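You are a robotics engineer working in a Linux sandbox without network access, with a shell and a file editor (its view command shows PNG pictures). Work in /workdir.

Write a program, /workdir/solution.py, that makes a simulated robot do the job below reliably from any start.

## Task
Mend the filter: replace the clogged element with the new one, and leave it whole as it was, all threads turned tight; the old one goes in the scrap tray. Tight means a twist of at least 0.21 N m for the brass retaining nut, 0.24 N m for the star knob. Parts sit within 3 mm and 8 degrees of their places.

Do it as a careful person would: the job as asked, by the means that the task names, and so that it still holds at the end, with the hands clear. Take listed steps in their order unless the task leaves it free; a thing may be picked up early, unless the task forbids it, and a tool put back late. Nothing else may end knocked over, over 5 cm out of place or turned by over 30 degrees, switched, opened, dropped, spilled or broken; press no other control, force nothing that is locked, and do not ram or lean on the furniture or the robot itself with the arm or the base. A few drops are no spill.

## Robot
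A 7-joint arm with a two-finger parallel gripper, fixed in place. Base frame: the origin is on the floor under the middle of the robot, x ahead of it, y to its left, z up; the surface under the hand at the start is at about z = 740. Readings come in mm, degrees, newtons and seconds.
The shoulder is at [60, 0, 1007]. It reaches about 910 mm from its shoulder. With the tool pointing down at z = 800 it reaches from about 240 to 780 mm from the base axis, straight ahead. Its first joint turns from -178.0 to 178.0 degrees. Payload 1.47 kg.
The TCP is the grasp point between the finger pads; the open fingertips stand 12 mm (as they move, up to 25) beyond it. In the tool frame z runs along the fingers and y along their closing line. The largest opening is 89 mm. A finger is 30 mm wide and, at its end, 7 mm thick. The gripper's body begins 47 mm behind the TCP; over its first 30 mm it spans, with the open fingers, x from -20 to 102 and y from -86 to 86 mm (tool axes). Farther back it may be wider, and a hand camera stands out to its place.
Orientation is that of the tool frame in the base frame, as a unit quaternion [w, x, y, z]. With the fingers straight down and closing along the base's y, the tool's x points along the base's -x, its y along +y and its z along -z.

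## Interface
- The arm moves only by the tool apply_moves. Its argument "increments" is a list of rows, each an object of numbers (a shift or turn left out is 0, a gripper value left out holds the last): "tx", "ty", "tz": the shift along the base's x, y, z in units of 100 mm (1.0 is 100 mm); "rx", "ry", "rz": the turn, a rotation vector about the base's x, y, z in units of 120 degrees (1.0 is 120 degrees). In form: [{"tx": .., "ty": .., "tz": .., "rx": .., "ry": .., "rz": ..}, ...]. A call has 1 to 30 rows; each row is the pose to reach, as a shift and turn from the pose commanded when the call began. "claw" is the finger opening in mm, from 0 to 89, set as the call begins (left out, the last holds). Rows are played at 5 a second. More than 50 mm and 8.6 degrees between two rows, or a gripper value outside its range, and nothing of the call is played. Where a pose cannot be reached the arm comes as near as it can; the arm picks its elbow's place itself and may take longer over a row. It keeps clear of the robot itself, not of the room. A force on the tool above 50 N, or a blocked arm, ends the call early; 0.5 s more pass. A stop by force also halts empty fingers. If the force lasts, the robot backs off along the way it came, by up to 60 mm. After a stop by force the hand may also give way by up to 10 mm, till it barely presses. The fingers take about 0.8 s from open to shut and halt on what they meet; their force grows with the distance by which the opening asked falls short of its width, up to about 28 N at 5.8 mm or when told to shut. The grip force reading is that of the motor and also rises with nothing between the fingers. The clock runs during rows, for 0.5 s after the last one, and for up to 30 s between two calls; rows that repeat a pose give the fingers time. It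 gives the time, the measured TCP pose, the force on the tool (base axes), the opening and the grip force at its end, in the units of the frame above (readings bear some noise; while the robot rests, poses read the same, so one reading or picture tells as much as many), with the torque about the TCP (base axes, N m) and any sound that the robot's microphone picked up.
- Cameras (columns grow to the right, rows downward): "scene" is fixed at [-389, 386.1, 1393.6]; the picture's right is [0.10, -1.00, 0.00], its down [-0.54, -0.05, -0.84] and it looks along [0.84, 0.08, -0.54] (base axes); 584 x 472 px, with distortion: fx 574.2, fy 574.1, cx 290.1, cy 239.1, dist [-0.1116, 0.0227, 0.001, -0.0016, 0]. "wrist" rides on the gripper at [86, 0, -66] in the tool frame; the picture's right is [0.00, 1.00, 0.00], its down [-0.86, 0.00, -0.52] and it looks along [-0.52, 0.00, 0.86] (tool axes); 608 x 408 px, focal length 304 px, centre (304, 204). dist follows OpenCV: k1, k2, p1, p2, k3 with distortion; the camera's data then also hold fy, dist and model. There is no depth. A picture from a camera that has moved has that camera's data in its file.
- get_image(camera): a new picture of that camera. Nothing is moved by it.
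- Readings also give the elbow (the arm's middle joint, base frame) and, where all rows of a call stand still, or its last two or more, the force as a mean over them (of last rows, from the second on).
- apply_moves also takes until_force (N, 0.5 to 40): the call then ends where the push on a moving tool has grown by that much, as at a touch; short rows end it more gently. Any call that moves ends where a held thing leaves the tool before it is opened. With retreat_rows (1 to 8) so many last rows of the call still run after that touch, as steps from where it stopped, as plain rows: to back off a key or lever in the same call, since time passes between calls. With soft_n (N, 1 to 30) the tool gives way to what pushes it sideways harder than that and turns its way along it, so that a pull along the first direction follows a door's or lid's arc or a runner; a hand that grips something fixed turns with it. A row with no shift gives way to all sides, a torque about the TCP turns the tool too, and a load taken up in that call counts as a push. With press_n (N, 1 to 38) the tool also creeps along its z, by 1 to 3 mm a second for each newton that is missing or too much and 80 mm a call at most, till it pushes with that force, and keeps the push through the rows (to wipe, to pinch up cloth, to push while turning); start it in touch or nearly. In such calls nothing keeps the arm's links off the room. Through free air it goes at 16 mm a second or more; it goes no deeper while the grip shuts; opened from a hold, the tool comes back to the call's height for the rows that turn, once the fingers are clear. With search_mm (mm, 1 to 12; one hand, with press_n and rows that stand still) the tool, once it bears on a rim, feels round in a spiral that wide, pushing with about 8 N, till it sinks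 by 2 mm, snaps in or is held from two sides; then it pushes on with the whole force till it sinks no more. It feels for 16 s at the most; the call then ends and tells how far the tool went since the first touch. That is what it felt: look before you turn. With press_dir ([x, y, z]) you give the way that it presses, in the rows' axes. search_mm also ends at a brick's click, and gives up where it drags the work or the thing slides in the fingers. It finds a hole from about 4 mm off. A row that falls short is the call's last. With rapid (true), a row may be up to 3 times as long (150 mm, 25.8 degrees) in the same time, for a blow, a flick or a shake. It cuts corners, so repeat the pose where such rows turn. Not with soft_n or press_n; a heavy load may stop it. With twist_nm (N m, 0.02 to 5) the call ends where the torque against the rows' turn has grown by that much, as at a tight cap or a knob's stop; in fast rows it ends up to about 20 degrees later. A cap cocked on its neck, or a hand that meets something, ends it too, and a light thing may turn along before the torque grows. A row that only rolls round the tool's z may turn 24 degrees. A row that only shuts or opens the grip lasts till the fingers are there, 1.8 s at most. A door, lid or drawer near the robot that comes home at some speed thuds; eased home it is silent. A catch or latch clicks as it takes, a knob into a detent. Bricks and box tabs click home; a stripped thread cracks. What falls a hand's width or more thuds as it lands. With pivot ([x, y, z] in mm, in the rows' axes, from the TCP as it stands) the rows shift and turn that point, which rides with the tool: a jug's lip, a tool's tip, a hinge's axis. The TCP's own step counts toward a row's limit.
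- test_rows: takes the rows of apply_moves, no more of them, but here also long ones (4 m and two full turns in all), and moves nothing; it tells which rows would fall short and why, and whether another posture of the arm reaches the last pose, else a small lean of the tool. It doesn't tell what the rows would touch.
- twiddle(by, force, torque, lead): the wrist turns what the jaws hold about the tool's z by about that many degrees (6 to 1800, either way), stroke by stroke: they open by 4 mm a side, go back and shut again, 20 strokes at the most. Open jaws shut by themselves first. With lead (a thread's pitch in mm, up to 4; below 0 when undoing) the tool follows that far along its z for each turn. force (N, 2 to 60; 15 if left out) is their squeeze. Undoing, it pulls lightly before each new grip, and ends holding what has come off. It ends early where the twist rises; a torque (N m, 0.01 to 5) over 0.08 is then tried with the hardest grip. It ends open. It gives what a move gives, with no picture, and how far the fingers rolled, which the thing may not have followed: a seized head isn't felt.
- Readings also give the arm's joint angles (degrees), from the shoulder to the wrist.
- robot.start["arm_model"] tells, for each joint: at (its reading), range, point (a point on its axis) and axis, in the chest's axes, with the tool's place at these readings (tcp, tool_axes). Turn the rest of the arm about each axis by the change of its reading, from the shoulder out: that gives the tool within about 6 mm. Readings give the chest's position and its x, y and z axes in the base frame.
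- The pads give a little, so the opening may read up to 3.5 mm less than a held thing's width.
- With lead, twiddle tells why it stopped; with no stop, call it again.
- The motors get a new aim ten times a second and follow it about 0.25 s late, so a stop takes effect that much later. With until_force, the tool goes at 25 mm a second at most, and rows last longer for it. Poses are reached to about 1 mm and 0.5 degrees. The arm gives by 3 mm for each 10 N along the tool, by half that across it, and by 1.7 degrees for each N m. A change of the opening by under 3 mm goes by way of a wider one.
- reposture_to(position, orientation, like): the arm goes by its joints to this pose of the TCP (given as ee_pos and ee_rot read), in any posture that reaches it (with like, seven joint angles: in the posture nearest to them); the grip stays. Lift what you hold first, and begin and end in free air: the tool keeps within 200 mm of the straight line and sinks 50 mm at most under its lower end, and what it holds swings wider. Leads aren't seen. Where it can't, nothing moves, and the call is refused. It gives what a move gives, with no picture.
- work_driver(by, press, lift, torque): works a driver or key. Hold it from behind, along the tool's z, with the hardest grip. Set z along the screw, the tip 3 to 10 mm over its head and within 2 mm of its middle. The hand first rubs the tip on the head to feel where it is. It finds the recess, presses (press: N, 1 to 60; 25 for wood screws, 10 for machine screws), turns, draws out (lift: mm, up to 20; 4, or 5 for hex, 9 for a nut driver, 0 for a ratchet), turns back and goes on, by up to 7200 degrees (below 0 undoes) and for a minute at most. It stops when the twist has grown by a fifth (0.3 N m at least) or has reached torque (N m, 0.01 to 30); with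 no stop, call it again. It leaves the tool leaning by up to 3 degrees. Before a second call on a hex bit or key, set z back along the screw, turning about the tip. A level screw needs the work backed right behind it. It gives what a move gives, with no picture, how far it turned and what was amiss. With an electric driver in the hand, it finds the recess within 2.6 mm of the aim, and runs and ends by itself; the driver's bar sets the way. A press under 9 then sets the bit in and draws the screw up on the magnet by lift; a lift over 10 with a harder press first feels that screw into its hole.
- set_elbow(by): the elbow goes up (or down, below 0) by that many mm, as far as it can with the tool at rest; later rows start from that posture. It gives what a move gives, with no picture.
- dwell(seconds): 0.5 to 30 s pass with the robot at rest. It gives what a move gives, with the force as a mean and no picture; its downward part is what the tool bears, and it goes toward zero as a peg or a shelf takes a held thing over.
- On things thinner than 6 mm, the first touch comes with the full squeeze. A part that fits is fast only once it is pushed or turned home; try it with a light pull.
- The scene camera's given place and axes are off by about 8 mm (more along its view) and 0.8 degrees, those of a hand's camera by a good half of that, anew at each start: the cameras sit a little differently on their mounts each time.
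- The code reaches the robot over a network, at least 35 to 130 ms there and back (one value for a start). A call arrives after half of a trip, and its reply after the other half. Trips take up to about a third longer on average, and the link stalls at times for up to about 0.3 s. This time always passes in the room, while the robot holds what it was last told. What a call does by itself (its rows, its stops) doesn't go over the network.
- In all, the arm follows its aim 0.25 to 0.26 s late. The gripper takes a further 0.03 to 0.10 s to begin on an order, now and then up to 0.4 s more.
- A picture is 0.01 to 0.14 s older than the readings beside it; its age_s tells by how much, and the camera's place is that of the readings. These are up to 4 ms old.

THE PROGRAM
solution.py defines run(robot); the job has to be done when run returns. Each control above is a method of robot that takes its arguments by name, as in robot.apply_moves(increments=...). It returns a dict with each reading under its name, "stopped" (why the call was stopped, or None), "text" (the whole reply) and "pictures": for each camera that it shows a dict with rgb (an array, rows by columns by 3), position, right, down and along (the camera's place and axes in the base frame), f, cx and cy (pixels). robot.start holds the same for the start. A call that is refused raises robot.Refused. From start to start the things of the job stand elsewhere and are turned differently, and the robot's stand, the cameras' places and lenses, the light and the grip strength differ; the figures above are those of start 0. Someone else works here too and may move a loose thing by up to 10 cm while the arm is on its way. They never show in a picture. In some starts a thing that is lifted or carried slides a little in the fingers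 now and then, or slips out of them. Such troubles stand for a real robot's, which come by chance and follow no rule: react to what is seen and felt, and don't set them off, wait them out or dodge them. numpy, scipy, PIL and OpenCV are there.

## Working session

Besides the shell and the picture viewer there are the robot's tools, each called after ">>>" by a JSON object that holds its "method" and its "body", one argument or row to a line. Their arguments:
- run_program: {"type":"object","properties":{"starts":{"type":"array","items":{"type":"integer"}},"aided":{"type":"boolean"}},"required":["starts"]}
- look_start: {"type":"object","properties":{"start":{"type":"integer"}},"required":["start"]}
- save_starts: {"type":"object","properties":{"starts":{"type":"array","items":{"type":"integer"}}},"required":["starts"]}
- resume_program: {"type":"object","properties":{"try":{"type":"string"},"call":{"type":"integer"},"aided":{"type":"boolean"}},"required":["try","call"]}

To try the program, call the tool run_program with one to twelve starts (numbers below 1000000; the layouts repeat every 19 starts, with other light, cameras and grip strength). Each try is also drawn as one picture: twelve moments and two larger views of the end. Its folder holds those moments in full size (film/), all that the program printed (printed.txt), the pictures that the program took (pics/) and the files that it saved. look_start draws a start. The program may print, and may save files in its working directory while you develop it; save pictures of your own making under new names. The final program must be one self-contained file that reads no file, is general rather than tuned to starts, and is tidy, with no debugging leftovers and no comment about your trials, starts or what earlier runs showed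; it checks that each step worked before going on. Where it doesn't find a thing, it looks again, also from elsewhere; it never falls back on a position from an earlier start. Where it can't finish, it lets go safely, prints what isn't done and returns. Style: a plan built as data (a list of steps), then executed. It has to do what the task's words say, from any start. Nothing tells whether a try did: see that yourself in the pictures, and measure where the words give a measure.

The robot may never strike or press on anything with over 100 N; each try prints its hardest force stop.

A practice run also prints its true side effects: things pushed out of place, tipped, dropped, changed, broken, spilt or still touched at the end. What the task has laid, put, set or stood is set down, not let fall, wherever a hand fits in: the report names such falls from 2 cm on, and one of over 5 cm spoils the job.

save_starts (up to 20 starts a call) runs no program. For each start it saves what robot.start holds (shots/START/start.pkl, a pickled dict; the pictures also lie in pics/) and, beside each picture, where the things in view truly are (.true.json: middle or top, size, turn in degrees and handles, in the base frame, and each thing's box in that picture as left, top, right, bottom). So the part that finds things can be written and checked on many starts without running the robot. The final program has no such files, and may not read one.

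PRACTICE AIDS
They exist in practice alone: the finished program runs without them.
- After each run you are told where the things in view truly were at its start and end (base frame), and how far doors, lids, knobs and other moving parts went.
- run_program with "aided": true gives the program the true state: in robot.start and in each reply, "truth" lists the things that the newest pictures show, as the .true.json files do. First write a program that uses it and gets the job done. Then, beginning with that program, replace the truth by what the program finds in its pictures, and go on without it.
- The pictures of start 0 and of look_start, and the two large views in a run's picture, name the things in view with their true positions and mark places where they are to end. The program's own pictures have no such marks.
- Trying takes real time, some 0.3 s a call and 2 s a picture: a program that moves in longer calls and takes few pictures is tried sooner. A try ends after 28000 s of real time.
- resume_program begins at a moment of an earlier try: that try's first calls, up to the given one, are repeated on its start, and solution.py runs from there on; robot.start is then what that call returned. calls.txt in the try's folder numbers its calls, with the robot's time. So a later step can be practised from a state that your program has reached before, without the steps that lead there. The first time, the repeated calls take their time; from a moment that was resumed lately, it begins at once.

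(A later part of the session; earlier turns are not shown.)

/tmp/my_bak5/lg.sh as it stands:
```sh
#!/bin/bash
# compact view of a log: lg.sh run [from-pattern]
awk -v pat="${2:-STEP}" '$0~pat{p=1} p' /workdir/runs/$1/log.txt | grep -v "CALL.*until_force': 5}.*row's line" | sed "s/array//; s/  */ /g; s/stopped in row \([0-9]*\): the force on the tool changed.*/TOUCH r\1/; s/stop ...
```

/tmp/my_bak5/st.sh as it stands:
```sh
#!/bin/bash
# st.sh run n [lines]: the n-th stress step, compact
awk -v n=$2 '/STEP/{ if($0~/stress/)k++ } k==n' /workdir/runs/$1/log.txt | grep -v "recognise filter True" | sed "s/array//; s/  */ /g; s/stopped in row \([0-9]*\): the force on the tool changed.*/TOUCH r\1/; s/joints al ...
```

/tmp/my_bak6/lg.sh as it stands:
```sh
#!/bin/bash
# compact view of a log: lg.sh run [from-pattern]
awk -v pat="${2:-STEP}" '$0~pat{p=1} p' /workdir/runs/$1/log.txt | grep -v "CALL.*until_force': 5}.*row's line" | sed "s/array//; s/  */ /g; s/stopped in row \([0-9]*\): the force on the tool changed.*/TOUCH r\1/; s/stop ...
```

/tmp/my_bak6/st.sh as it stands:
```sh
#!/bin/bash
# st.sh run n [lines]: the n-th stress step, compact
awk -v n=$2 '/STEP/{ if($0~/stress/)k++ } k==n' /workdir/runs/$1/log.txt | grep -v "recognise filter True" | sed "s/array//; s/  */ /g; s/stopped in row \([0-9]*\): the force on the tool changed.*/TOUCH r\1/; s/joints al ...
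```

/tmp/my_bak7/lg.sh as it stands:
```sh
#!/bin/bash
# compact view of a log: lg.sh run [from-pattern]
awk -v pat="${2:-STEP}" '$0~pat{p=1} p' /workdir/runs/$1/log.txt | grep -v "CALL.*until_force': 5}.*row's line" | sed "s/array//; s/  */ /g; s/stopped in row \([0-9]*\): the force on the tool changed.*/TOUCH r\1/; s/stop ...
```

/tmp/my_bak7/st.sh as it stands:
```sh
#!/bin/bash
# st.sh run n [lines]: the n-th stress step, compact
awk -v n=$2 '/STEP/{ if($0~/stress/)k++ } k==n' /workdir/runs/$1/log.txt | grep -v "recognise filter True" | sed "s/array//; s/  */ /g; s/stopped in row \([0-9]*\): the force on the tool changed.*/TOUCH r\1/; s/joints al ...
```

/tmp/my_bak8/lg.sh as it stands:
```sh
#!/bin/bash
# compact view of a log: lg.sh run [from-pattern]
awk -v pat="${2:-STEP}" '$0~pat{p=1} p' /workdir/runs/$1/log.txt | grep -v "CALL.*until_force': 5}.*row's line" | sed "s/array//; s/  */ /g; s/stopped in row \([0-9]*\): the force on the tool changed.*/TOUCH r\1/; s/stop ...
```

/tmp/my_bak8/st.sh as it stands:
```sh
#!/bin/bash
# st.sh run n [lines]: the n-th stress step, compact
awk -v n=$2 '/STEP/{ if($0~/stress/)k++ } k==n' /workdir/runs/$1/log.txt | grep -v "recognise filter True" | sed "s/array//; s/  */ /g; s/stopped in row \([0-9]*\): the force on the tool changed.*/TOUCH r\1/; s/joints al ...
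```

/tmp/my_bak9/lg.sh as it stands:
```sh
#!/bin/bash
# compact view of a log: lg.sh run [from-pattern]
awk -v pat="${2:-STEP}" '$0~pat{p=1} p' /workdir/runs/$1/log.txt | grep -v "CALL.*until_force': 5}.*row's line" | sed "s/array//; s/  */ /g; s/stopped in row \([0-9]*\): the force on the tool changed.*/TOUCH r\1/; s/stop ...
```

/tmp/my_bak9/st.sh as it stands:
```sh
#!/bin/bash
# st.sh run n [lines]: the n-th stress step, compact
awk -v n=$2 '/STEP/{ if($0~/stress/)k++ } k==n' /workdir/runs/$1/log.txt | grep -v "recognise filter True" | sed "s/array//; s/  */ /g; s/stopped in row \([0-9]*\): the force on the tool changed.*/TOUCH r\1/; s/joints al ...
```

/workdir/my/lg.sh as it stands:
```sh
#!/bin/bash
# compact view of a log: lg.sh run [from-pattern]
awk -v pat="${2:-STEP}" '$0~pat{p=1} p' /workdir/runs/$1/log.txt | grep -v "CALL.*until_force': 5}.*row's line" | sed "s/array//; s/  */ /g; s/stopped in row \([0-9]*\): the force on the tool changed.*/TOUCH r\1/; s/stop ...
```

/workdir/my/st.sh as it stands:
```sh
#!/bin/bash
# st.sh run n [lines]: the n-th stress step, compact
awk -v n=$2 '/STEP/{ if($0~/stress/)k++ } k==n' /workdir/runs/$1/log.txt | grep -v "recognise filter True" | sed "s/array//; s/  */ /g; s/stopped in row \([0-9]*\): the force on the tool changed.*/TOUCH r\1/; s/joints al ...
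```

```bash
cd /workdir; my/lg.sh 034_start1013 "lift the cover" | head -90; grep -c DRAWBACK runs/034*/log.txt
```

```text
[108 t194] ==== STEP lift the cover off
[108 t194] grasp cover [240.5 452.6 870.2] wrist -67 lean 0 play 18
[111 t201] v21 recognise cover True (0.66, 0) err [0.2 0.7 0.2] tilt 0.0/0 [-0.4 -0.2 32. ] (filter 0.93 at [ 0.2 -0.2] e0.6)
[111 t201] grasp cover [240.2 452.7 870.2] wrist -67 lean 0 play 18
[114 t206] v22 recognise cover True (0.59, 0) err [0.7 0.1 0.2] tilt 0.0/0 [ 0.4 -0.2 32. ] (filter 0.92 at [ 0.2 -0.2] e0.6)
[116 t214] rest [ 75. 108. 0.] 0 0
[117 t214]  {} [371.8, 479.5, 882.7] F [-0.2, 0.6, 0.2] T 0.01 gap 0.2 | stopped in row 22: the held thing left the tool
[117 t219] PRINT lift the cover off: the cover slipped out of the fingers
[121 t223] v23 guess1 cover 0.85 [(0.35, 0), (0.85, 90), (0.37, 180), (0.04, 0)] err [-0.2 -0.5 0.2] tilt 90.0/90 [101. 54. 29.]
[128 t240] v26 guess3 cover 0.79 [(0.12, 0), (0.79, 90), (0.16, 180), (0.79, 90), (0.65, 90)] err [-0. -0.2 0.2] tilt 90.0/90 [101. 55. 29.]
[128 t240] grasp cover None
[128 t240] MAKEROOM cover
[129 t240] SHOVE cover tilt 90 at [101. 55. 29.] tips [104. 52. 55.] by [-25. 36. 0.] lean 0
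[132 t251]  {'until_force': 3} [349.7, 416.2, 839.2] F [-0.9, -0.2, 1.1] T 0.02 gap 0.0 | TOUCH r22
[133 t256]  {'press_n': 4} [357.4, 459.5, 838.7] F [-0.6, -1.2, 4.2] T -0.06 gap 0.0 | None | 
[141 t275] v29 guess3 cover 0.79 [(0.09, 0), (0.78, 90), (0.11, 180), (0.79, 90), (0.66, 90)] err [-0. 0.2 0.2] tilt 90.0/90 [102. 55. 29.]
[142 t275] SHOVED ([351.0, 420.0, 787.0], 90) -> ([352.0, 419.0, 787.0], 90)
[142 t275] grasp cover None
[142 t275] MAKEROOM cover
[143 t275] SHOVE cover tilt 90 at [102. 55. 29.] tips [105. 52. 55.] by [-25. 36. 0.] lean 0
[146 t285]  {'until_force': 3} [351.9, 414.4, 839.4] F [0.0, -0.3, -0.4] T -0.03 gap 0.3 | TOUCH r22
[147 t290]  {'press_n': 4} [358.3, 458.4, 838.8] F [-0.2, -0.9, 3.0] T 0.01 gap 0.3 | None | 
[155 t309] v32 guess3 cover 0.79 [(0.08, 0), (0.79, 90), (0.1, 180), (0.79, 90), (0.64, 90)] err [ 0.2 -0.5 1.2] tilt 90.0/90 [102. 55. 29.]
[156 t309] SHOVED ([352.0, 419.0, 787.0], 90) -> ([352.0, 420.0, 786.0], 90)
[156 t309] grasp cover None
[156 t309] MAKEROOM cover
[157 t309] SHOVE cover tilt 90 at [102. 55. 29.] tips [105. 52. 55.] by [-25. 36. 0.] lean 0
[160 t320]  {'until_force': 3} [351.3, 416.6, 839.0] F [0.4, -0.3, 0.0] T 0.01 gap 0.1 | TOUCH r22
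[161 t325]  {'press_n': 4} [358.0, 459.9, 838.8] F [-1.0, -1.6, 4.9] T -0.05 gap 0.1 | None | 
[169 t344] v35 guess3 cover 0.8 [(0.08, 0), (0.8, 90), (0.1, 180), (0.8, 90), (0.64, 90)] err [ 0.6 -0.3 1.2] tilt 90.0/90 [103. 56. 29.]
[170 t344] SHOVED ([352.0, 420.0, 786.0], 90) -> ([352.0, 420.0, 786.0], 90)
[170 t344] grasp cover None
[170 t344] MAKEROOM cover
[171 t344] SHOVE cover tilt 90 at [103. 56. 29.] tips [105. 53. 55.] by [-25. 36. 0.] lean 0
[174 t355]  {'until_force': 3} [351.1, 415.9, 839.1] F [-0.1, -0.2, 0.9] T 0.0 gap 0.0 | TOUCH r22
[175 t360]  {'press_n': 4} [358.5, 458.5, 838.8] F [-1.2, -0.3, 2.7] T -0.01 gap 0.0 | None | 
[183 t379] v38 guess3 cover 0.79 [(0.06, 0), (0.8, 90), (0.09, 180), (0.79, 90), (0.65, 90)] err [-0.3 -0.1 1.2] tilt 90.0/90 [102. 56. 29.]
[184 t379] SHOVED ([352.0, 420.0, 786.0], 90) -> ([353.0, 420.0, 786.0], 90)
[184 t379] grasp cover None
[184 t379] MAKEROOM cover
[185 t379] SHOVE cover tilt 90 at [102. 56. 29.] tips [105. 53. 55.] by [-25. 36. 0.] lean 0
[188 t389]  {'until_force': 3} [351.8, 416.0, 839.2] F [-0.7, 0.2, -0.6] T -0.02 gap 0.1 | TOUCH r23
[189 t394]  {'press_n': 4} [358.1, 459.9, 838.8] F [-1.5, -1.3, 3.7] T -0.05 gap 0.1 | None | 
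[197 t413] v41 guess3 cover 0.78 [(0.07, 0), (0.78, 90), (0.11, 180), (0.78, 90), (0.66, 90)] err [-0.2 0. 1.2] tilt 90.0/90 [102. 56. 29.]
[198 t413] SHOVED ([353.0, 420.0, 786.0], 90) -> ([353.0, 420.0, 786.0], 90)
[198 t413] grasp cover None
[198 t413] MAKEROOM cover
[199 t413] SHOVE cover tilt 90 at [102. 56. 29.] tips [105. 53. 55.] by [-25. 36. 0.] lean 0
[202 t426]  {'until_force': 3} [353.3, 415.9, 839.2] F [-0.8, -0.8, 0.6] T 0.01 gap 0.3 | TOUCH r22
[203 t431]  {'press_n': 4} [359.5, 459.4, 839.0] F [-1.5, -2.1, 4.7] T -0.04 gap 0.3 | None | 
[211 t450] v44 guess3 cover 0.77 [(0.09, 0), (0.78, 90), (0.09, 180), (0.77, 90), (0.67, 90)] err [-0.2 -0.7 0.2] tilt 90.0/90 [102. 56. 29.]
[212 t450] SHOVED ([353.0, 420.0, 786.0], 90) -> ([353.0, 421.0, 787.0], 90)
[212 t450] PRINT lift the cover off: the fingers do not get round the cover
[215 t460] grasp cover None
[215 t460] MAKEROOM cover
[216 t460] SHOVE cover tilt 90 at [102. 56. 29.] tips [105. 53. 55.] by [-25. 36. 0.] lean 0
[219 t467]  {'until_force': 3} [350.7, 415.7, 839.2] F [0.4, -0.4, 0.0] T -0.01 gap 0.0 | TOUCH r22
[220 t472]  {'press_n': 4} [357.8, 459.3, 838.6] F [-1.3, -0.8, 2.8] T -0.04 gap 0.0 | None | 
[228 t491] v47 guess3 cover 0.78 [(0.08, 0), (0.79, 90), (0.1, 180), (0.78, 90), (0.66, 90)] err [ 0. -0.5 1.2] tilt 90.0/90 [102. 57. 29.]
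[229 t491] SHOVED ([353.0, 421.0, 787.0], 90) -> ([353.0, 421.0, 786.0], 90)
[229 t491] grasp cover None
[229 t491] MAKEROOM cover
[230 t491] SHOVE cover tilt 90 at [102. 57. 29.] tips [105. 53. 55.] by [-25. 36. 0.] lean 0
[233 t504]  {'until_force': 3} [352.3, 416.4, 839.2] F [-0.1, -0.4, 0.8] T 0.0 gap 0.0 | TOUCH r22
[234 t509]  {'press_n': 4} [360.6, 460.5, 839.1] F [-1.0, -1.7, 2.7] T -0.06 gap 0.0 | None | 
[242 t528] v50 guess3 cover 0.77 [(0.08, 0), (0.77, 90), (0.09, 180), (0.77, 90), (0.66, 90)] err [ 0. -0.4 0.2] tilt 90.0/90 [102. 57. 29.]
[243 t528] SHOVED ([353.0, 421.0, 786.0], 90) -> ([353.0, 421.0, 787.0], 90)
[243 t528] grasp cover None
[243 t528] MAKEROOM cover
[244 t528] SHOVE cover tilt 90 at [102. 57. 29.] tips [104. 54. 55.] by [-25. 36. 0.] lean 0
[247 t539]  {'until_force': 3} [352.5, 416.5, 839.4] F [0.1, 0.0, 0.8] T 0.03 gap 0.2 | TOUCH r22
[248 t544]  {'press_n': 4} [359.5, 460.6, 838.9] F [-1.3, -1.7, 3.6] T -0.02 gap 0.2 | None | 
[256 t563] v53 guess3 cover 0.78 [(0.1, 0), (0.78, 90), (0.09, 180), (0.78, 90), (0.64, 90)] err [-0.1 0.3 1.2] tilt 90.0/90 [102. 57. 29.]
[257 t563] SHOVED ([353.0, 421.0, 787.0], 90) -> ([353.0, 421.0, 786.0], 90)
[257 t563] grasp cover None
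[257 t563] MAKEROOM cover
[258 t563] SHOVE cover tilt 90 at [102. 57. 29.] tips [104. 54. 55.] by [-25. 36. 0.] lean 0
[261 t576]  {'until_force': 3} [352.5, 417.1, 839.2] F [-0.8, 0.6, 0.3] T 0.02 gap 0.1 | TOUCH r22
[262 t581]  {'press_n': 4} [359.2, 461.2, 838.9] F [-1.3, -1.9, 3.8] T -0.04 gap 0.1 | None | 
[270 t600] v56 guess3 cover 0.78 [(0.09, 0), (0.78, 90), (0.09, 180), (0.78, 90), (0.66, 90)] err [0.5 0. 0.2] tilt 90.0/90 [102. 57. 29.]
[271 t600] SHOVED ([353.0, 421.0, 786.0], 90) -> ([353.0, 421.0, 787.0], 90)
[271 t600] grasp cover None
[271 t600] MAKEROOM cover
[272 t600] SHOVE cover tilt 90 at [102. 57. 29.] tips [104. 54. 55.] by [-25. 36. 0.] lean 0
[275 t611]  {'until_force': 3} [353.6, 417.1, 839.1] F [0.0, 0.4, 0.9] T 0.0 gap 0.0 | TOUCH r22
[276 t616]  {'press_n': 4} [360.7, 460.3, 839.2] F [-1.3, -1.0, 3.0] T 0.02 gap 0.0 | None | 
[284 t635] v59 guess3 cover 0.78 [(0.09, 0), (0.78, 90), (0.1, 180), (0.78, 90), (0.65, 90)] err [ 0.3 -0.6 0.2] tilt 90.0/90 [102. 58. 29.]
[285 t635] SHOVED ([353.0, 421.0, 787.0], 90) -> ([353.0, 422.0, 787.0], 90)
[285 t635] grasp cover None
[285 t635] MAKEROOM cover
runs/034_start1007/log.txt:0
runs/034_start1010/log.txt:0
runs/034_start1013/log.txt:0
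runs/034_start1016/log.txt:0
runs/034_start2004/log.txt:0
runs/034_start2006/log.txt:0
runs/034_start2010/log.txt:0
runs/034_start2012/log.txt:0
```

View /workdir/runs/034_start1013/film.png

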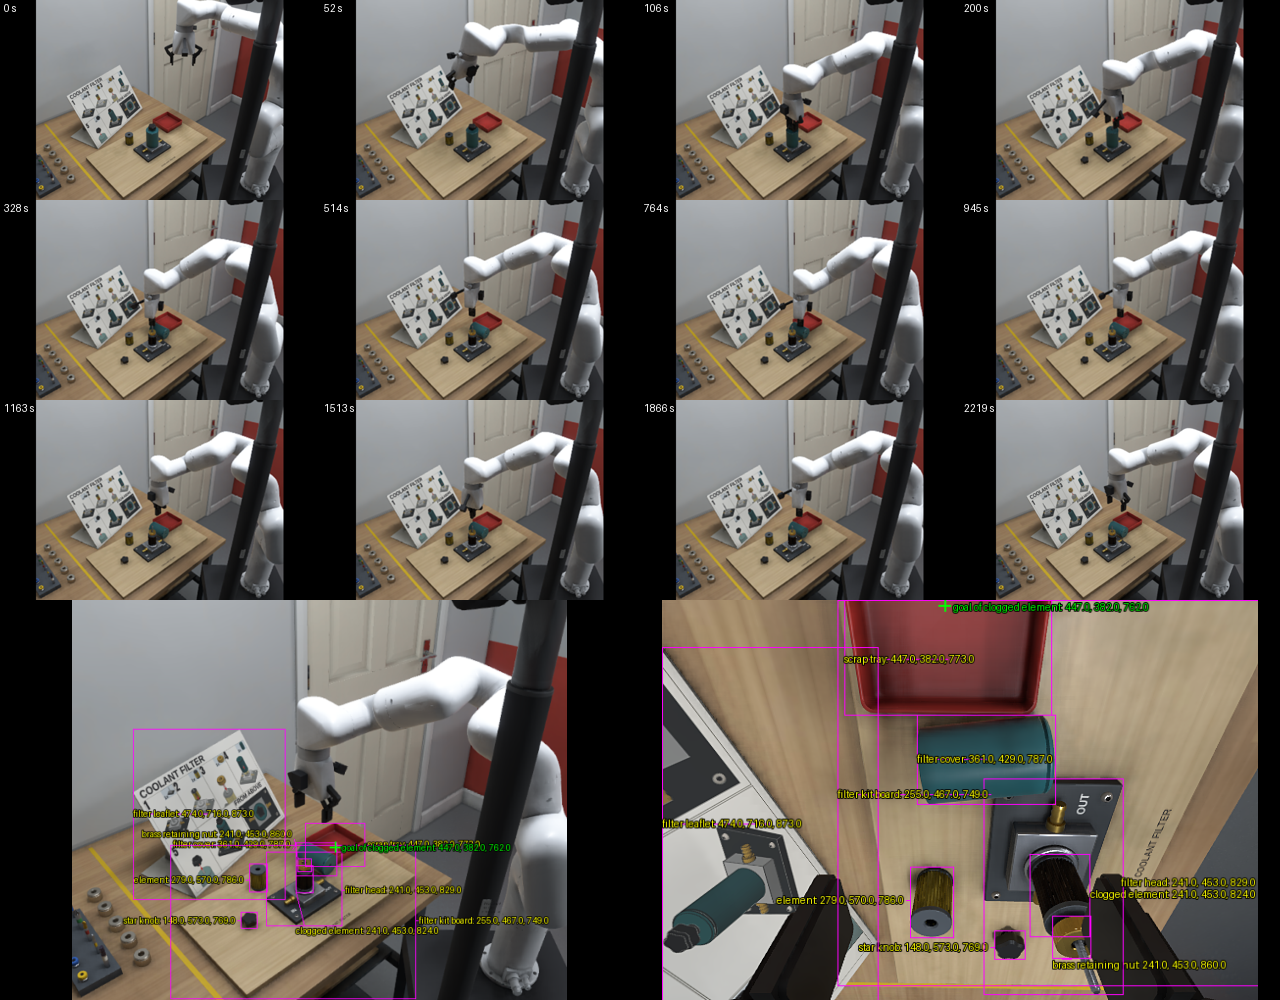

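```bash
cd /workdir; my/st.sh 034_start2004 6 110 210
```

```text
[750] ==== STEP stress knob
[750] grasp knob [120.5 545.9 784.8] wrist 0 lean 0 play 18
[753] v184 rec knob True (0.82, 0) err [-0.7 0.4 -0.7] tilt 0.0/0 [-150.8 -68.5 0. ] 
[753] grasp knob [120.3 545.4 784.8] wrist 0 lean 0 play 18
[756] v185 rec knob True (0.72, 0) err [-0.5 0.2 -0.7] tilt 0.0/0 [-150.5 -68.5 0. ] 
[760] v186 inspect knob 0.97 [-0.6, -0. , 27. ]), -0.1 -> [-0.5 -0.2 24.8] -0.1 err [-0.3 0.5 -1.1] tilt 0.1/1 gap 34.2
[762] OVER ROD knob 1
[765] DROPPED knob steep True
[766] PRINT stress knob: the star knob slipped out of the fingers
[770] v188 guess1 knob 0.83 [(0.59, 0), (0.55, 40), (0.63, 90), (0.83, 180), (0.0, 0)] err [-0.1 -0.1 -0.7] tilt 180.0/180 [-186. -106. 12.]
[777] v191 guess3 knob 0.7 [(0.45, 0), (0.41, 40), (0.34, 90), (0.7, 180)] err [ 0.2 0. -0.7] tilt 180.0/180 [-185. -106. 12.]
[777] grasp knob [ 77.8 534.4 784.9] wrist -47 lean 120 play 18
[780] v192 rec knob True (0.81, 180) err [-0.8 0.8 -0.7] tilt 180.0/180 [-186.6 -106.3 23. ] 
[780] grasp knob [ 76.9 535.3 784.9] wrist -48 lean 120 play 18
[783] v193 rec knob True (0.77, 180) err [-0.8 0.7 -0.7] tilt 180.0/180 [-186.6 -106.4 23. ] 
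[785] rest [-175. -46. 0.] 60 90
[787] v194 inspect knob 0.92 [ 1.5, 0. , 12.9]), 120.0 -> [ 1.6 0.1 12.7] 120.0 err [-1.3 -0.9 -1.5] tilt 89.8/90 gap 34.3
[787] rest [-175. -46. 0.] 60 90
[789]  {uf: 3} [134.3, 586.4, 786.9] F [0.0, 0.3, -0.1] T 0.04 gap 34.3 | TOUCH r5
[799] v197 guess3 knob 0.62 [(0.19, 0), (0.32, 40), (0.62, 90), (0.25, 180), (0.45, 73), (0.66, 89), (0.63, 89), (0.6, 90), (0.62, 90), (0.27, 90)] err [-0.2 0.4 -1.2] tilt 90.0/90 [-181. -42. 17.]
[800] RELEASE ([120.0, 580.0, 776.0], 90) ([118.0, 585.0, 775.0], 90)
[800] grasp knob [100. 576.7 784.9] wrist 60 lean 30 play 18
[803] v198 rec knob True (0.74, 90) err [ 1.3 0.8 -1.2] tilt 90.0/90 [-176.1 -29.7 17. ] 
[803] grasp knob [101.5 577.1 784.9] wrist 60 lean 30 play 18
[806] v199 rec knob True (0.67, 90) err [ 1. 0.4 -1.2] tilt 90.0/90 [-175.8 -30.2 17. ] 
[808] rest [-175. -46. 0.] 60 0
[810] v200 inspect knob 0.87 [ 5.2, 0. , 32.3]), 30.2 -> [17.9 -0. 22.1] 51.2 err [9.8 4.1 0.6] tilt 21.1/1 gap 36.0
[810] rest [-175. -46. 0.] 45 90
[810] rest [-175. -46. 0.] 45 90
[812] v201 inspect knob 0.88 [17.9, -0. , 22.1]), 51.2 -> [ 3.2 0.3 39.8] 51.1 err [ 2.7 2. -12.8] tilt 89.9/69 gap 36.0
[812] rest [-175. -46. 0.] 45 90
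[816] v202 inspect knob 0.89 [ 3.2, 0.3, 39.8]), 51.1 -> [ 3.2 0.4 39.8] 51.0 err [ 2.9 1.1 -13.4] tilt 89.6/69 gap 36.0
[816] rest [-175. -46. 0.] 45 90
[818] v203 inspect knob 0.89 [ 3.2, 0.4, 39.8]), 51.0 -> [ 3.2 0.5 39.8] 50.9 err [ 2.1 0.9 -12.4] tilt 89.8/69 gap 36.0
[818] rest [-175. -46. 0.] 45 90
[822] v204 inspect knob 0.88 [ 3.2, 0.5, 39.8]), 50.9 -> [ 3.1 0.5 39.9] 50.8 err [ 2.6 1.6 -13. ] tilt 90.0/69 gap 36.0
[822] rest [-175. -46. 0.] 45 90
[824] v205 inspect knob 0.88 [ 3.1, 0.5, 39.9]), 50.8 -> [ 3.1 0.6 39.9] 50.6 err [ 2.6 1.1 -12.8] tilt 90.0/70 gap 36.0
[824] rest [-175. -46. 0.] 45 90
[828] v206 inspect knob 0.88 [ 3.1, 0.6, 39.9]), 50.6 -> [ 3.1 0.7 40. ] 50.5 err [ 2.8 1.3 -13.2] tilt 89.8/70 gap 36.0
[828] rest [-175. -46. 0.] 45 90
[830] v207 inspect knob 0.88 [ 3.1, 0.7, 40. ]), 50.5 -> [-0.3 0.9 43.8] 50.6 err [ 2.8 1.4 -18.2] tilt 89.9/70 gap 36.0
[830] rest [-175. -46. 0.] 45 90
[834] v208 inspect knob 0.87 [-0.3, 0.9, 43.8]), 50.6 -> [-0.3 0.9 43.7] 50.6 err [ 2.2 1. -17.8] tilt 90.0/70 gap 36.0
[834] PRINT stress knob: the star knob finds no rest
[836]  {uf: 15} [106.6, 568.9, 920.7] F [-0.2, 0.4, 0.6] T 0.0 gap 0.0 | stopped in row 21: the held thing left the tool; the commanded pose is now the measured one | 
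[839] v209 guess1 knob 0.69 [(0.39, 0), (0.66, 40), (0.69, 90), (0.31, 180), (0.0, 0)] err [-0.5 0.8 -1.2] tilt 90.0/90 [-327. 37. -1.]
[846] v212 guess3 knob 0.72 [(0.27, 0), (0.29, 40), (0.72, 90), (0.27, 180), (0.72, 90), (0.29, 90)] err [-0.7 0.5 -1.2] tilt 90.0/90 [-326. 36. -1.]
[846] grasp knob [ 78.7 738.4 769.8] wrist -63 lean -115 play 8
[849] v213 rec knob True (0.78, 90) err [-0.3 -0. -1.2] tilt 90.0/90 [-314.8 39.6 -1. ] 
[849] grasp knob [ 79.1 738. 769.8] wrist -64 lean -115 play 8
[852] v214 rec knob True (0.59, 90) err [-0.7 0.5 -1.2] tilt 90.0/90 [-315.5 39.8 -1. ] 
[854] rest [-175. -46. 0.] -90 -90
[856] v215 inspect knob 0.79 [-6.5, -0. , 13. ]), -115.2 -> [-5.8 0.2 11.4] -115.1 err [-1.2 0.1 0.5] tilt 90.1/90 gap 36.1
[856] rest [-175. -46. 0.] -90 -90
[858]  {uf: 3} [129.9, 576.6, 788.4] F [-0.6, -0.5, 0.2] T -0.01 gap 36.1 | TOUCH r6
[868] v218 guess3 knob 0.57 [(0.26, 0), (0.3, 40), (0.59, 90), (0.29, 180), (0.48, 79), (0.47, 63), (0.59, 90), (0.31, 132), (0.57, 90), (0.26, 90)] err [ 0.9 -0.1 -1.2] tilt 90.0/90 [-174. -46. 17.]
[869] RELEASE ([119.0, 578.0, 775.0], 90) ([119.0, 578.0, 775.0], 90)
[869] grasp knob [100.2 579.5 784.9] wrist 91 lean 30 play 18
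[872] v219 rec knob True (0.71, 90) err [ 2.2 -0.2 -1.2] tilt 90.0/90 [-164.4 -37.1 17. ] 
[872] grasp knob [101.5 578.6 784.9] wrist 88 lean 30 play 18
[875] v220 rec knob True (0.56, 90) err [ 1.6 -0.2 -1.2] tilt 90.0/90 [-165.1 -37.2 17. ] 
[877] rest [-175. -46. 0.] 60 0
[879] v221 inspect knob 0.87 [ 5.9, 0. , 32.1]), 30.1 -> [18. -0.1 22.9] 51.0 err [ 8.9 4.2 -0.6] tilt 21.0/2 gap 36.3
[879] rest [-175. -46. 0.] 45 90
[879] rest [-175. -46. 0.] 45 90
[881] v222 inspect knob 0.89 [18. , -0.1, 22.9]), 51.0 -> [ 5.8 0.2 37. ] 51.0 err [ 2.8 1.7 -11. ] tilt 90.2/70 gap 35.7
[881] rest [-175. -46. 0.] 45 90
[885] v223 inspect knob 0.89 [ 5.8, 0.2, 37. ]), 51.0 -> [ 5.7 0.3 37. ] 50.9 err [ 2.3 2. -11.2] tilt 90.2/70 gap 35.7
[885] rest [-175. -46. 0.] 45 90
[887] v224 inspect knob 0.91 [ 5.7, 0.3, 37. ]), 50.9 -> [ 5.6 0.2 36.9] 50.8 err [ 2.8 1.4 -11.1] tilt 90.1/70 gap 35.7
[887] rest [-175. -46. 0.] 45 90
[891] v225 inspect knob 0.88 [ 5.6, 0.2, 36.9]), 50.8 -> [ 5.5 0.2 36.9] 50.8 err [ 1.8 1.3 -11.4] tilt 90.0/70 gap 35.7
[891] rest [-175. -46. 0.] 45 90
[893] v226 inspect knob 0.91 [ 5.5, 0.2, 36.9]), 50.8 -> [ 5.5 0.2 37. ] 50.7 err [ 2. 1. -11.2] tilt 90.0/70 gap 35.7
[893] rest [-175. -46. 0.] 45 90
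[897] v227 inspect knob 0.9 [ 5.5, 0.2, 37. ]), 50.7 -> [ 3.9 0.3 38.8] 50.7 err [ 2.1 2. -13.7] tilt 89.9/70 gap 35.7
[897] rest [-175. -46. 0.] 45 90
[899] v228 inspect knob 0.9 [ 3.9, 0.3, 38.8]), 50.7 -> [ 3.9 0.3 38.8] 50.6 err [ 2.7 0.9 -13.8] tilt 89.9/70 gap 35.7
[899] rest [-175. -46. 0.] 45 90
[903] v229 inspect knob 0.89 [ 3.9, 0.3, 38.8]), 50.6 -> [ 3.9 0.4 38.9] 50.6 err [ 2.5 0.8 -13.6] tilt 90.0/70 gap 35.7
[903] PRINT stress knob: the star knob finds no rest
[905] rest [-175. -46. 0.] 45 90
[906]  {} [106.3, 567.9, 845.8] F [0.4, -0.6, -0.2] T 0.0 gap 0.1 | stopped in row 7: the held thing left the tool; the commanded pose is now the measured one | 
[909] v230 guess1 knob 0.52 [(0.52, 0), (0.51, 40), (0.5, 90), (0.52, 180), (0.0, 0)] err [-3.4 -3.5 -6.7] tilt 0.0/90 [-204. -158. -6.]
[916] v233 guess3 knob 0.69 [(0.2, 0), (0.36, 40), (0.68, 90), (0.27, 180), (0.69, 90), (0.3, 90)] err [ 0.1 0.1 -1.2] tilt 90.0/90 [-204. -153. -1.]
[916] grasp knob [ 8.5 509.8 766.9] wrist 53 lean 30 play 18
[919] v234 rec knob True (0.66, 90) err [ 1.1 0.8 -1.2] tilt 90.0/90 [-202.2 -140.2 -1. ] 
[919] grasp knob [ 8.2 512. 766.9] wrist 59 lean 30 play 18
[922] v235 rec knob True (0.68, 90) err [ 0.9 0.8 -1.2] tilt 90.0/90 [-203.4 -140.2 -1. ] 
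[924] rest [-175. -46. 0.] 60 0
[926] v236 inspect knob 0.87 [ 6., 0., 33.]), 30.0 -> [20.9 -0.1 19.4] 51.0 err [13.1 6.1 2.1] tilt 21.4/5 gap 36.9
[926] rest [-175. -46. 0.] 45 90
[926] rest [-175. -46. 0.] 45 90
[928] v237 inspect knob 0.8 [20.9, -0.1, 19.4]), 51.0 -> [ 1.4 0.1 43.4] 51.0 err [ 2.5 1.9 -17.1] tilt 89.7/69 gap 36.9
[928] rest [-175. -46. 0.] 45 90
[932] v238 inspect knob 0.81 [ 1.4, 0.1, 43.4]), 51.0 -> [ 1.4 0.2 43.3] 51.0 err [ 1.9 1.6 -16.4] tilt 89.7/69 gap 36.9
[932] rest [-175. -46. 0.] 45 90
[934] v239 inspect knob 0.82 [ 1.4, 0.2, 43.3]), 51.0 -> [ 1.4 0.2 43.3] 50.9 err [ 2.1 1.6 -16.8] tilt 89.7/69 gap 36.9
[934] rest [-175. -46. 0.] 45 90
[938] v240 inspect knob 0.83 [ 1.4, 0.2, 43.3]), 50.9 -> [ 1.4 0.2 43.3] 50.9 err [ 2.2 1.7 -16.8] tilt 89.7/69 gap 36.9
[938] rest [-175. -46. 0.] 45 90
[940] v241 inspect knob 0.83 [ 1.4, 0.2, 43.3]), 50.9 -> [ 1.4 0.3 43.3] 50.9 err [ 2.5 1.6 -16.4] tilt 90.1/69 gap 36.9
[940] rest [-175. -46. 0.] 45 90
[944] v242 inspect knob 0.83 [ 1.4, 0.3, 43.3]), 50.9 -> [ 1.4 0.1 43.3] 50.9 err [ 2.7 1.4 -16.7] tilt 90.1/69 gap 36.9
[944] rest [-175. -46. 0.] 45 90
[946] v243 inspect knob 0.82 [ 1.4, 0.1, 43.3]), 50.9 -> [ 1.4 0.3 43.3] 50.9 err [ 2.1 1.1 -17.7] tilt 90.1/69 gap 36.9
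[946] rest [-175. -46. 0.] 45 90
[950] v244 inspect knob 0.82 [ 1.4, 0.3, 43.3]), 50.9 -> [ 1.4 0.2 43.3] 50.9 err [ 2.7 1.1 -16.4] tilt 90.1/69 gap 36.9
[950] PRINT stress knob: the star knob finds no rest
```

```bash
cd /workdir; cat my/sv.py; cat my/zoom.py; cat my/p2_vision.py; grep -l "finds no rest" runs/*/printed.txt; grep -h "inspect" runs/03[0-4]*/log.txt | awk '{for(i=1;i<=NF;i++) if($i=="tilt"){split($(i+1),a,"/"); d=a[1]-a[2]; if(d>8||d<-8) n[$5]++; t[$5]++}} END{for(k in t) print k,n[k],t[k]}'
```

```text
import sys,pickle,glob,cv2,numpy as np
fs=[f for a in sys.argv[3:] for f in sorted(glob.glob('runs/'+a+'.pkl'))]; cols=int(sys.argv[1]); sc=float(sys.argv[2]); L=[]
for f in fs:
    d=pickle.load(open(f,'rb')); im=cv2.resize(d['rgb'][:,:,::-1].copy(),None,fx=sc,fy=sc,interpolation=cv2.INTER_AREA if sc<1 else cv2.INTER_CUBIC)
    cv2.putText(im,f[5:-4].replace('start','')+' '+d['who'],(4,14),0,.45,(0,0,255),1,cv2.LINE_AA); L.append(im)
while len(L)%cols: L.append(0*L[0])
cv2.imwrite('my/v.png',np.vstack([np.hstack(L[i:i+cols]) for i in range(0,len(L),cols)]))
# zoom.py key cols size run/vNNN ... : crops round the true place of a thing
exec(open('my/rlib.py').read())
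k=sys.argv[1]; size=int(sys.argv[3]); L=[]
for f in [f for a in sys.argv[4:] for f in sorted(glob.glob('runs/'+a+'.pkl'))]:
    j,v,d=restore(f); t=d['truth'].get(NAMES[k])
    if not t: continue
    c=v.camera.to_local(np.array(t['centre'])); px=v.pixels(c); w=1.6*max(j.things[k].radius,j.things[k].height/2)*304/c[2]
    im=cv2.warpAffine((255*(d['rgb'][:,:,::-1]/255.)**.55).astype(np.uint8),np.array([[1,0,w-px[0]],[0,1,w-px[1]]])*size/2/w,(size,size),flags=cv2.INTER_CUBIC)
    L.append(label(im,f"{f[7:-4].replace('start','')} t{t['tilt']} y{t.get('yaw')}"))
print(t); sheet(L,int(sys.argv[2]))


# ---------------------------------------------------------------------------------------------
# Pictures, and fitting solids to them
# ---------------------------------------------------------------------------------------------

def ramp(x, zero, one):
    return np.clip((x - zero) / (one - zero), 0, 1)


def camera_pose(picture):
    axes = np.array([picture["right"], picture["down"], picture["along"]], float).T
    return Pose(np.array(picture["position"], float), Rotation.from_matrix(axes).as_matrix())


def lookup(image, pixels):
    """Interpolated values of an image at an array of pixels."""
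    flat = np.clip(pixels, -10, 5000).astype(np.float32).reshape(-1, pixels.shape[-2], 2)
    values = cv2.remap(image, flat, None, cv2.INTER_LINEAR)
    return values.reshape(pixels.shape[:-1] + image.shape[2:])


class View:
    """A picture with its camera's pose. Colours are judged against the wood that it shows."""

    def __init__(self, picture, camera, tool=None):
        self.camera, self.tool = camera, tool
        self.focal = np.array([picture["f"], picture.get("fy", picture["f"])])
        self.centre = np.array([picture["cx"], picture["cy"]])
        self.distortion = picture.get("dist", (0, 0))[:2]
        r, g, b = cv2.split(np.log(cv2.GaussianBlur(picture["rgb"].astype(np.float32), (0, 0), 0.7) + 10))
        light, warm, green = (r + g + b) / 3, r - b, g - r
        wood = (light > np.median(light) - 0.2) & (abs(warm - 0.48) < 0.25) & (abs(green + 0.17) < 0.13)
        if wood.mean() < 0.01:
            wood = light >= np.median(light)
        light, warm, green = (x - np.median(x[wood]) for x in (light, warm, green))
        self.tone = np.dstack([light, 1.5 * warm, 1.5 * green])
        cool = ramp(warm, -0.12, -0.24)
        neutral = cool * ramp(green, 0.33, 0.24)
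        glare = ramp(light, 0.12, 0.25) * ramp(warm + 2 * green, 0.05, 0.18)
        self.colours = {
            "wood": ramp(abs(warm), 0.28, 0.16) * ramp(abs(green), 0.2, 0.12),
            "grey": neutral * ramp(light, 0.15, -0.15),
            "paper": neutral * ramp(light, -0.45, -0.2),
            "cool": cool,
            "teal": ramp(green + 0.38 * warm, 0.035, 0.09) * ramp(green, 0.08, 0.16),
            "yellow": np.maximum(ramp(warm, 0.15, 0.32) * ramp(green, -0.4, -0.28), glare),
            "red": ramp(green, -0.3, -0.45),
            "dark": ramp(light, -0.5, -0.9) * ramp(warm, 0.5, 0.35) * ramp(abs(green + 0.12), 0.45, 0.34),
        }
        self.colours["black"] = self.colour(["grey", "dark"])
        self.clear = np.zeros_like(light)
        self.clear[3:-3, 3:-3] = 1

    def pixels(self, points):
        """Project points given in the camera's frame."""
        flat = points[..., :2] / np.maximum(points[..., 2:], 1)
        k1, k2 = self.distortion
        if k1:
            r2 = np.minimum((flat ** 2).sum(-1, keepdims=True), 1)
            flat = flat * (1 + k1 * r2 + k2 * r2 ** 2)
        return flat * self.focal + self.centre

    def without(self, bodies):
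        """This view, less what is hidden by the convex bodies with these corners."""
        view = copy(self)
        view.clear = self.clear.copy()
        for points in bodies:
            corners = self.pixels(self.camera.to_local(points)).round().astype(np.int32)
            cv2.fillConvexPoly(view.clear, cv2.convexHull(corners), 0)
        return view

    def colour(self, names):
        return np.max([self.colours[name] for name in set(names)], axis=0)

    def share(self, names, points):
        """For each row of points: the share that is in sight and has one of these colours."""
        return lookup(self.colour(names) * self.clear, self.pixels(self.camera.to_local(points))).mean(-1)

    def contrast(self, own, pixels, across):
        """How strong an edge of a thing with the colour map `own` is at the pixels."""
        a, b = pixels - across, pixels + across
        step = np.linalg.norm(lookup(self.tone, a) - lookup(self.tone, b), axis=-1)
        return step * np.maximum(lookup(own, a), lookup(own, b))


def circle(radius, n=40, lobes=0.0):
    angle = np.arange(n) * 2 * np.pi / n
    return (radius - lobes * (1 + np.cos(5 * angle)) / 2)[:, None] * np.c_[np.cos(angle), np.sin(angle)]


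def rectangle(length, width, n=12):
    corners = np.array([[1, -1], [1, 1], [-1, 1], [-1, -1], [1, -1]]) * [length / 2, width / 2]
    return np.concatenate([np.linspace(a, b, n, endpoint=False) for a, b in zip(corners, corners[1:])])


def samples(outline, profile):
    """Points on the faces (with area vectors and colours) and on the edges (with their direction and
    the normals left and right) of a body. `profile` lists, from foot to top, the scale of the
    outline, its height and the colour of the band that starts there."""
    levels, bands = [], []
    for (s0, z0, colour), (s1, z1, _) in zip(profile, profile[1:]):
        n = max(1, round(abs(z1 - z0) / 12))
        levels += list(np.linspace((s0, z0), (s1, z1), n, endpoint=False))
        bands += [colour] * n
    grid = np.array([np.c_[outline * s, np.full(len(outline), z)] for s, z in levels + [profile[-1][:2]]])
    around = np.roll(grid, -1, 1) - grid
    middles = grid + around / 2
    areas = np.cross((around[1:] + around[:-1]) / 2, np.diff(middles, axis=0))
    edges = [(middles[1:-1], around[1:-1], areas[:-1], areas[1:]),
             ((grid[1:] + grid[:-1]) / 2, np.diff(grid, axis=0), np.roll(areas, 1, 1), areas)]
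    edges = np.concatenate([np.stack(e, -2).reshape(-1, 4, 3) for e in edges])
    edges = edges[np.linalg.norm(unit(edges[:, 2]) - unit(edges[:, 3]), axis=1) > 0.01]
    faces = (middles[1:] + middles[:-1]) / 2
    return faces.reshape(-1, 3), areas.reshape(-1, 3), np.repeat(bands, len(outline)), edges


class Solid:
    """A nearly convex body, perhaps on a narrower round `hub` (radius, length).

    `rings` are further visible circles: radius, height, and the way that they face (1 up, -1 down,
    0 outward). Only those edges count that have one of its colours, or else the `backdrop`, on one side.
    """

    def __init__(self, outline, profile, rings=(), hub=None, backdrop=None):
        _, self.shoulder, colour = profile[0]
        self.girth = np.linalg.norm(outline, axis=1).mean()
        pieces = [samples(outline, profile)]
        if hub:
            pieces.append(samples(circle(hub[0], 20), [(0.5, 0, colour), (1, 0, colour), (1, hub[1], None)]))
        self.faces, self.areas, self.colours, edges = map(np.concatenate, zip(*pieces))
        self.border = [backdrop] if backdrop else self.colours
        for radius, z, way in rings:
            n = int(np.clip(2 * radius, 16, 40))
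            ring = np.c_[circle(radius, n), np.full(n, z)]
            along = np.cross(UP, ring) * 2 * np.pi / n
            normal = np.tile(way * UP, (n, 1)) if way else ring * [1, 1, 0]
            edges = np.concatenate([edges, np.stack([ring, along, normal, 0 * ring], 1)])
        self.points, self.along, self.left, self.right = edges.swapaxes(0, 1)

    def exposed(self, points, eye):
        """For eyes of shape (..., 1, 3): which of the points are not on the hub behind the body."""
        exposed = np.ones(eye.shape[:-2] + (len(points),), bool)
        hub = points[:, 2] < self.shoulder
        rays = eye - points[hub]
        crossing = points[hub] + rays * (self.shoulder - points[hub, 2:]) / np.maximum(rays[..., 2:], 1e-6)
        exposed[..., hub] = np.linalg.norm(crossing[..., :2], axis=-1) > self.girth
        return exposed

    def contour(self, view, relative):
        """For poses in the camera's frame: the visible edges' numbers, pixels, normals and lengths."""
        eye = relative.inverse().p.reshape(relative.R.shape[:-2] + (1, 3))
        left, right = (eye[..., 0, :] @ n.T > (self.points * n).sum(1) for n in (self.left, self.right))
        seen = (left != right) & self.exposed(self.points, eye)
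        which = np.argsort(~seen, axis=-1, kind="stable")[..., :seen.sum(-1).max()]
        pixels = view.pixels(relative.to_world(self.points[which]))
        along = view.pixels(relative.to_world(self.points[which] + 0.1 * self.along[which])) - pixels
        lengths = 10 * np.linalg.norm(along, axis=-1) * np.take_along_axis(seen, which, -1)
        return which, pixels, unit(along[..., ::-1] * [1, -1]), lengths

    def match(self, view, poses, slack):
        """For many poses: how well the picture shows this body there (0 to 1), give or take
        `slack`. A body that is mostly out of sight matches badly."""
        relative = view.camera.inverse() @ poses
        _, pixels, normals, lengths = self.contour(view, relative)
        width = np.maximum(1.2, (1 + slack) * view.focal[0] / np.linalg.norm(relative.p, axis=-1, keepdims=True))
        contrast = view.contrast(view.colour(self.border), pixels, normals * width)
        lengths = lengths * lookup(view.clear, pixels)
        edge = (lengths * np.tanh(contrast / 0.45)).sum(1) / (lengths.sum(1) + 5)
        pixels = view.pixels(relative.to_world(self.faces))
        eye = relative.inverse().p
        areas = np.maximum(eye[:, 0] @ self.areas.T - (self.faces * self.areas).sum(1), 0)
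        areas *= self.exposed(self.faces, eye)
        open_areas = areas * lookup(view.clear, pixels)
        fill = 1.0
        for colour in set(self.colours):
            band = open_areas * (self.colours == colour)
            right = (band * lookup(view.colours[colour], pixels)).sum(1) / (band.sum(1) + 1e-6)
            fill *= (0.05 + 0.95 * right) ** (band.sum(1) / (open_areas.sum(1) + 1e-6))
        return edge * fill * ramp(open_areas.sum(1) / (areas.sum(1) + 1e-6), 0, 0.5)

    def sharpness(self, view, pose):
        """The share of the contour at this pose that lies on a crisp edge running the same way."""
        _, pixels, normals, lengths = self.contour(view, view.camera.inverse() @ pose)
        if len(pixels) == 0:
            return 0.0
        own, offsets = view.colour(self.border), np.arange(-3, 3.1, 0.5)
        across = view.contrast(own, pixels[:, None] + offsets[:, None] * normals[:, None], normals[:, None])
        along = view.contrast(own, pixels, normals[:, ::-1] * [1, -1])
        on, beside = across[:, abs(offsets) < 0.6].max(1), across[:, abs(offsets) > 1.4].mean(1)
        lengths = lengths * lookup(view.clear, pixels)
        return lengths @ (ramp(on / (beside + 0.03), 1, 2) * ramp(on / (along + 0.02), 1, 3)) / (lengths.sum() + 5)


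def best_of(finds):
    """The (score, pose) pair with the highest score."""
    return max(finds, key=lambda find: find[0], default=(0, None))


def climb(score, seeds, spread, rounds=5, keep=10, brood=25):
    """Random search for the best row of numbers, starting from the best seeds. `score` takes rows
    and a coarseness that falls from 1 as the search narrows. Returns that row and its score."""
    random = np.random.default_rng(0)
    rows = np.array(seeds, float)
    for i in range(rounds + 1):
        coarseness = 0.65 ** i
        values = np.concatenate([score(rows[k:k + 400], coarseness) for k in range(0, len(rows), 400)])
        best = rows[np.argsort(-values)[:keep]]
        young = np.repeat(best, brood, 0)
        rows = np.concatenate([best, young + random.normal(size=young.shape) * spread * coarseness])
    return best[0], values.max()


def fit_edges(solids, views, relative, spread, reaches=(4, 3, 2)):
    """Lay the solids' contours on the pictures' edges. `relative(x, view)` gives the solids' pose in
    a camera's frame; x is expected within `spread` of zero. Returns x and the share that fits."""
    x, spread = np.zeros(len(spread)), np.array(spread, float)
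    for reach in reaches:
        offsets = np.arange(-reach, reach + 0.01, 0.2)
        marks = []
        for view in views:
            for solid in solids:
                which, pixels, normals, lengths = solid.contour(view, relative(x, view))
                if len(which) == 0:
                    continue
                lines = pixels[:, None] + offsets[:, None] * normals[:, None]
                contrast = view.contrast(view.colour(solid.border), lines, normals[:, None])
                peak = (contrast * (1 - 0.3 * (offsets / reach) ** 2)).argmax(1)
                weight = np.minimum(lengths / 4, 1) * lookup(view.clear, lines).min(1)
                trust = ramp(contrast.max(1), 0.04, 0.3) * (abs(offsets[peak]) < reach - 0.1)
                marks.append((view, solid.points[which], lines[np.arange(len(peak)), peak], normals, weight, trust))

        def misses(y):
            return np.concatenate([((view.pixels(relative(y, view).to_world(points)) - edge) * normals).sum(1)
                                   for view, points, edge, normals, _, _ in marks])

        weight, trust = (np.concatenate([mark[i] for mark in marks]) for i in (4, 5))
        for _ in range(4):
            miss = misses(x)
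            slopes = np.array([misses(x + 0.01 * step) - miss for step in np.diag(spread)]).T / 0.01
            w = weight * trust / (1 + (miss / (0.3 * reach)) ** 2)
            x -= spread * np.linalg.solve(slopes.T * w @ slopes + np.eye(len(x)), slopes.T * w @ miss + x / spread)
    return x, (weight * (trust > 0.1) * (abs(misses(x)) < 1.2)).sum() / (weight.sum() + 1e-6)
runs/034_start2004/printed.txt
new 27 117
nut 38 549
old  31
knob 49 456
cover 2 59
```

```bash
cd /workdir; grep "inspect" runs/03[0-4]*/log.txt | sed 's/array//; s/  */ /g; s/runs.//; s/.log.txt:/ /' | awk '{for(i=1;i<=NF;i++) if($i=="tilt"){split($(i+1),a,"/"); d=a[1]-a[2]; if((d>8||d<-8) && d<170 && d>-170 && $1!="034_start2004") print}}' | cut -c1-190; python3 my/sv.py 3 0.8 034_start2004/v{199,200,201,221,236,194}
```

```text
030_start1011 [713 t1292] v174 inspect nut 0.9 was (([ 5.7, -0. , 32.9]), 30.0) now [ 2.4 0.1 41.4] 42.2 err [-7.9 0.8 -5.2] tilt 12.2/0 gap 30.6
030_start1013 [475 t854] v108 inspect nut 0.79 was (([ 4.8, -0. , 33.5]), 29.9) now [ 2.5 0.2 41.1] 42.2 err [-5.2 3.9 -4.2] tilt 12.2/2 gap 31.0
030_start2002 [400 t710] v84 inspect nut 0.72 was (([ 4.4, -0. , 34. ]), 30.0) now [ 0.3 0.1 44.1] 54.4 err [ -6. -10.3 -8.1] tilt 24.6/1 gap 30.8
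030_start2002 [404 t719] v86 inspect nut 0.73 was (([ 3. , 0.1, 35.7]), 28.9) now [-3.4 0.3 49.1] 56.7 err [ -9.5 -15.8 -11.1] tilt 27.8/1 gap 30.8
030_start2010 [278 t498] v52 inspect knob 0.9 was (([ 7.6, -0. , 28.1]), -0.0) now [ 7.8 -0.1 28.1] -0.1 err [-1.4 0.4 -4. ] tilt 0.2/40 gap 36.4
031_start2005 [940 t1742] v231 inspect nut 0.72 was (([ 4.5, -0. , 33.6]), 29.9) now [-6.1 0.2 49. ] 42.6 err [-18.7 5.6 -9.2] tilt 12.7/1 gap 30.7
031_start2009 [573 t1052] v132 inspect nut 0.78 was (([ 4.7, 0. , 32.9]), 29.9) now [-2.5 -0. 46. ] 42.2 err [12.2 -6.1 -7.6] tilt 12.3/1 gap 31.0
031_start2009 [669 t1232] v157 inspect knob 0.95 was (([-4.9, -0. , 20.1]), -65.1) now [-5.8 0.3 16.1] -85.9 err [-1. -0. -0.3] tilt 110.6/90 gap 36.2
031_start2010 [685 t1338] v163 inspect nut 0.89 was (([-4.8, -0. , 34.4]), -15.0) now [ 6.3 -0. 27.3] 21.2 err [ 5.7 -2.3 1.1] tilt 36.4/152 gap 31.5
033_start1007 [408 t767] v86 inspect nut 0.73 was (([ 5.4, -0. , 33.3]), 30.0) now [-0.6 -0.1 46.1] 43.0 err [-12.8 -0.9 -7.3] tilt 13.0/0 gap 30.9
033_start1007 [410 t770] v87 inspect nut 0.87 was (([-0.6, -0.1, 46.1]), 43.0) now [-1.2 -0.1 45.9] 43.1 err [-14.4 3.1 -3.6] tilt 0.0/13 gap 30.9
033_start1007 [1157 t2175] v292 inspect nut 0.49 was (([ 5.4, 0. , 34.1]), 30.3) now [ 1.1 0.3 41.9] 57.6 err [-6. -8.7 -5. ] tilt 27.3/0 gap 31.1
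033_start2005 [385 t712] v79 inspect knob 0.72 was (([ 6. , 0. , 33.3]), 29.9) now [ 5.3 0. 33.6] 30.0 err [-1.2 -0.6 -0.7] tilt 0.3/10 gap 37.7
033_start2005 [723 t1350] v172 inspect knob 0.84 was (([-6.8, -0. , 32.6]), -35.0) now [-9.4 -0.1 35.4] -35.1 err [ -0.2 1.5 -11.1] tilt 0.1/137 gap 35.6
033_start2009 [778 t1454] v194 inspect nut 0.68 was (([ 5.3, -0. , 33.5]), 30.1) now [-0.2 -0.2 43.4] 51.6 err [ 9.5 -5.1 -6.1] tilt 21.5/3 gap 30.5
033_start2012 [329 t615] v66 inspect knob 0.89 was (([ 6.5, 0. , 33.1]), 30.0) now [25.5 0.1 13.7] 52.7 err [22.2 -4.1 7.2] tilt 22.7/5 gap 36.3
033_start2012 [331 t621] v67 inspect knob 0.81 was (([25.5, 0.1, 13.7]), 52.7) now [14.9 -0. 27.1] 52.6 err [-0.6 1.9 6.4] tilt 89.8/67 gap 36.3
034_start2010 [279 t535] v52 inspect nut 0.62 was (([ 5. , -0. , 33.7]), 30.0) now [-2.8 0. 48.8] 43.5 err [-15.6 -5.5 -10.2] tilt 13.4/1 gap 31.3
034_start2012 [304 t567] v60 inspect nut 0.84 was (([ 0.8, -0. , 28.7]), 0.1) now [-1.2 -0.2 27.4] 34.4 err [ 0. 1.6 -0.6] tilt 34.4/180 gap 31.5
034_start2012 [308 t572] v61 inspect nut 0.58 was (([-1.2, -0.2, 27.4]), 34.4) now [-1.6 -0.2 27.6] 34.6 err [-0.7 2.1 1.2] tilt 0.2/146 gap 31.5
034_start2012 [310 t578] v62 inspect nut 0.54 was (([-1.6, -0.2, 27.6]), 34.6) now [-1.7 -0.3 27.7] 34.6 err [-1.5 -1.4 0.5] tilt 0.2/145 gap 31.5
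034_start2012 [659 t1277] v162 inspect knob 0.93 was (([ 6. , 0. , 32.2]), 29.9) now [ 9.7 -0.1 31.8] 41.3 err [ 1. -0.5 -2.4] tilt 11.6/0 gap 36.1
034_start2012 [661 t1281] v163 inspect knob 0.95 was (([ 9.7, -0.1, 31.8]), 41.3) now [ 9.9 -0.2 31.9] 41.2 err [ 0.2 0.2 -2.6] tilt 0.1/11 gap 36.1
```

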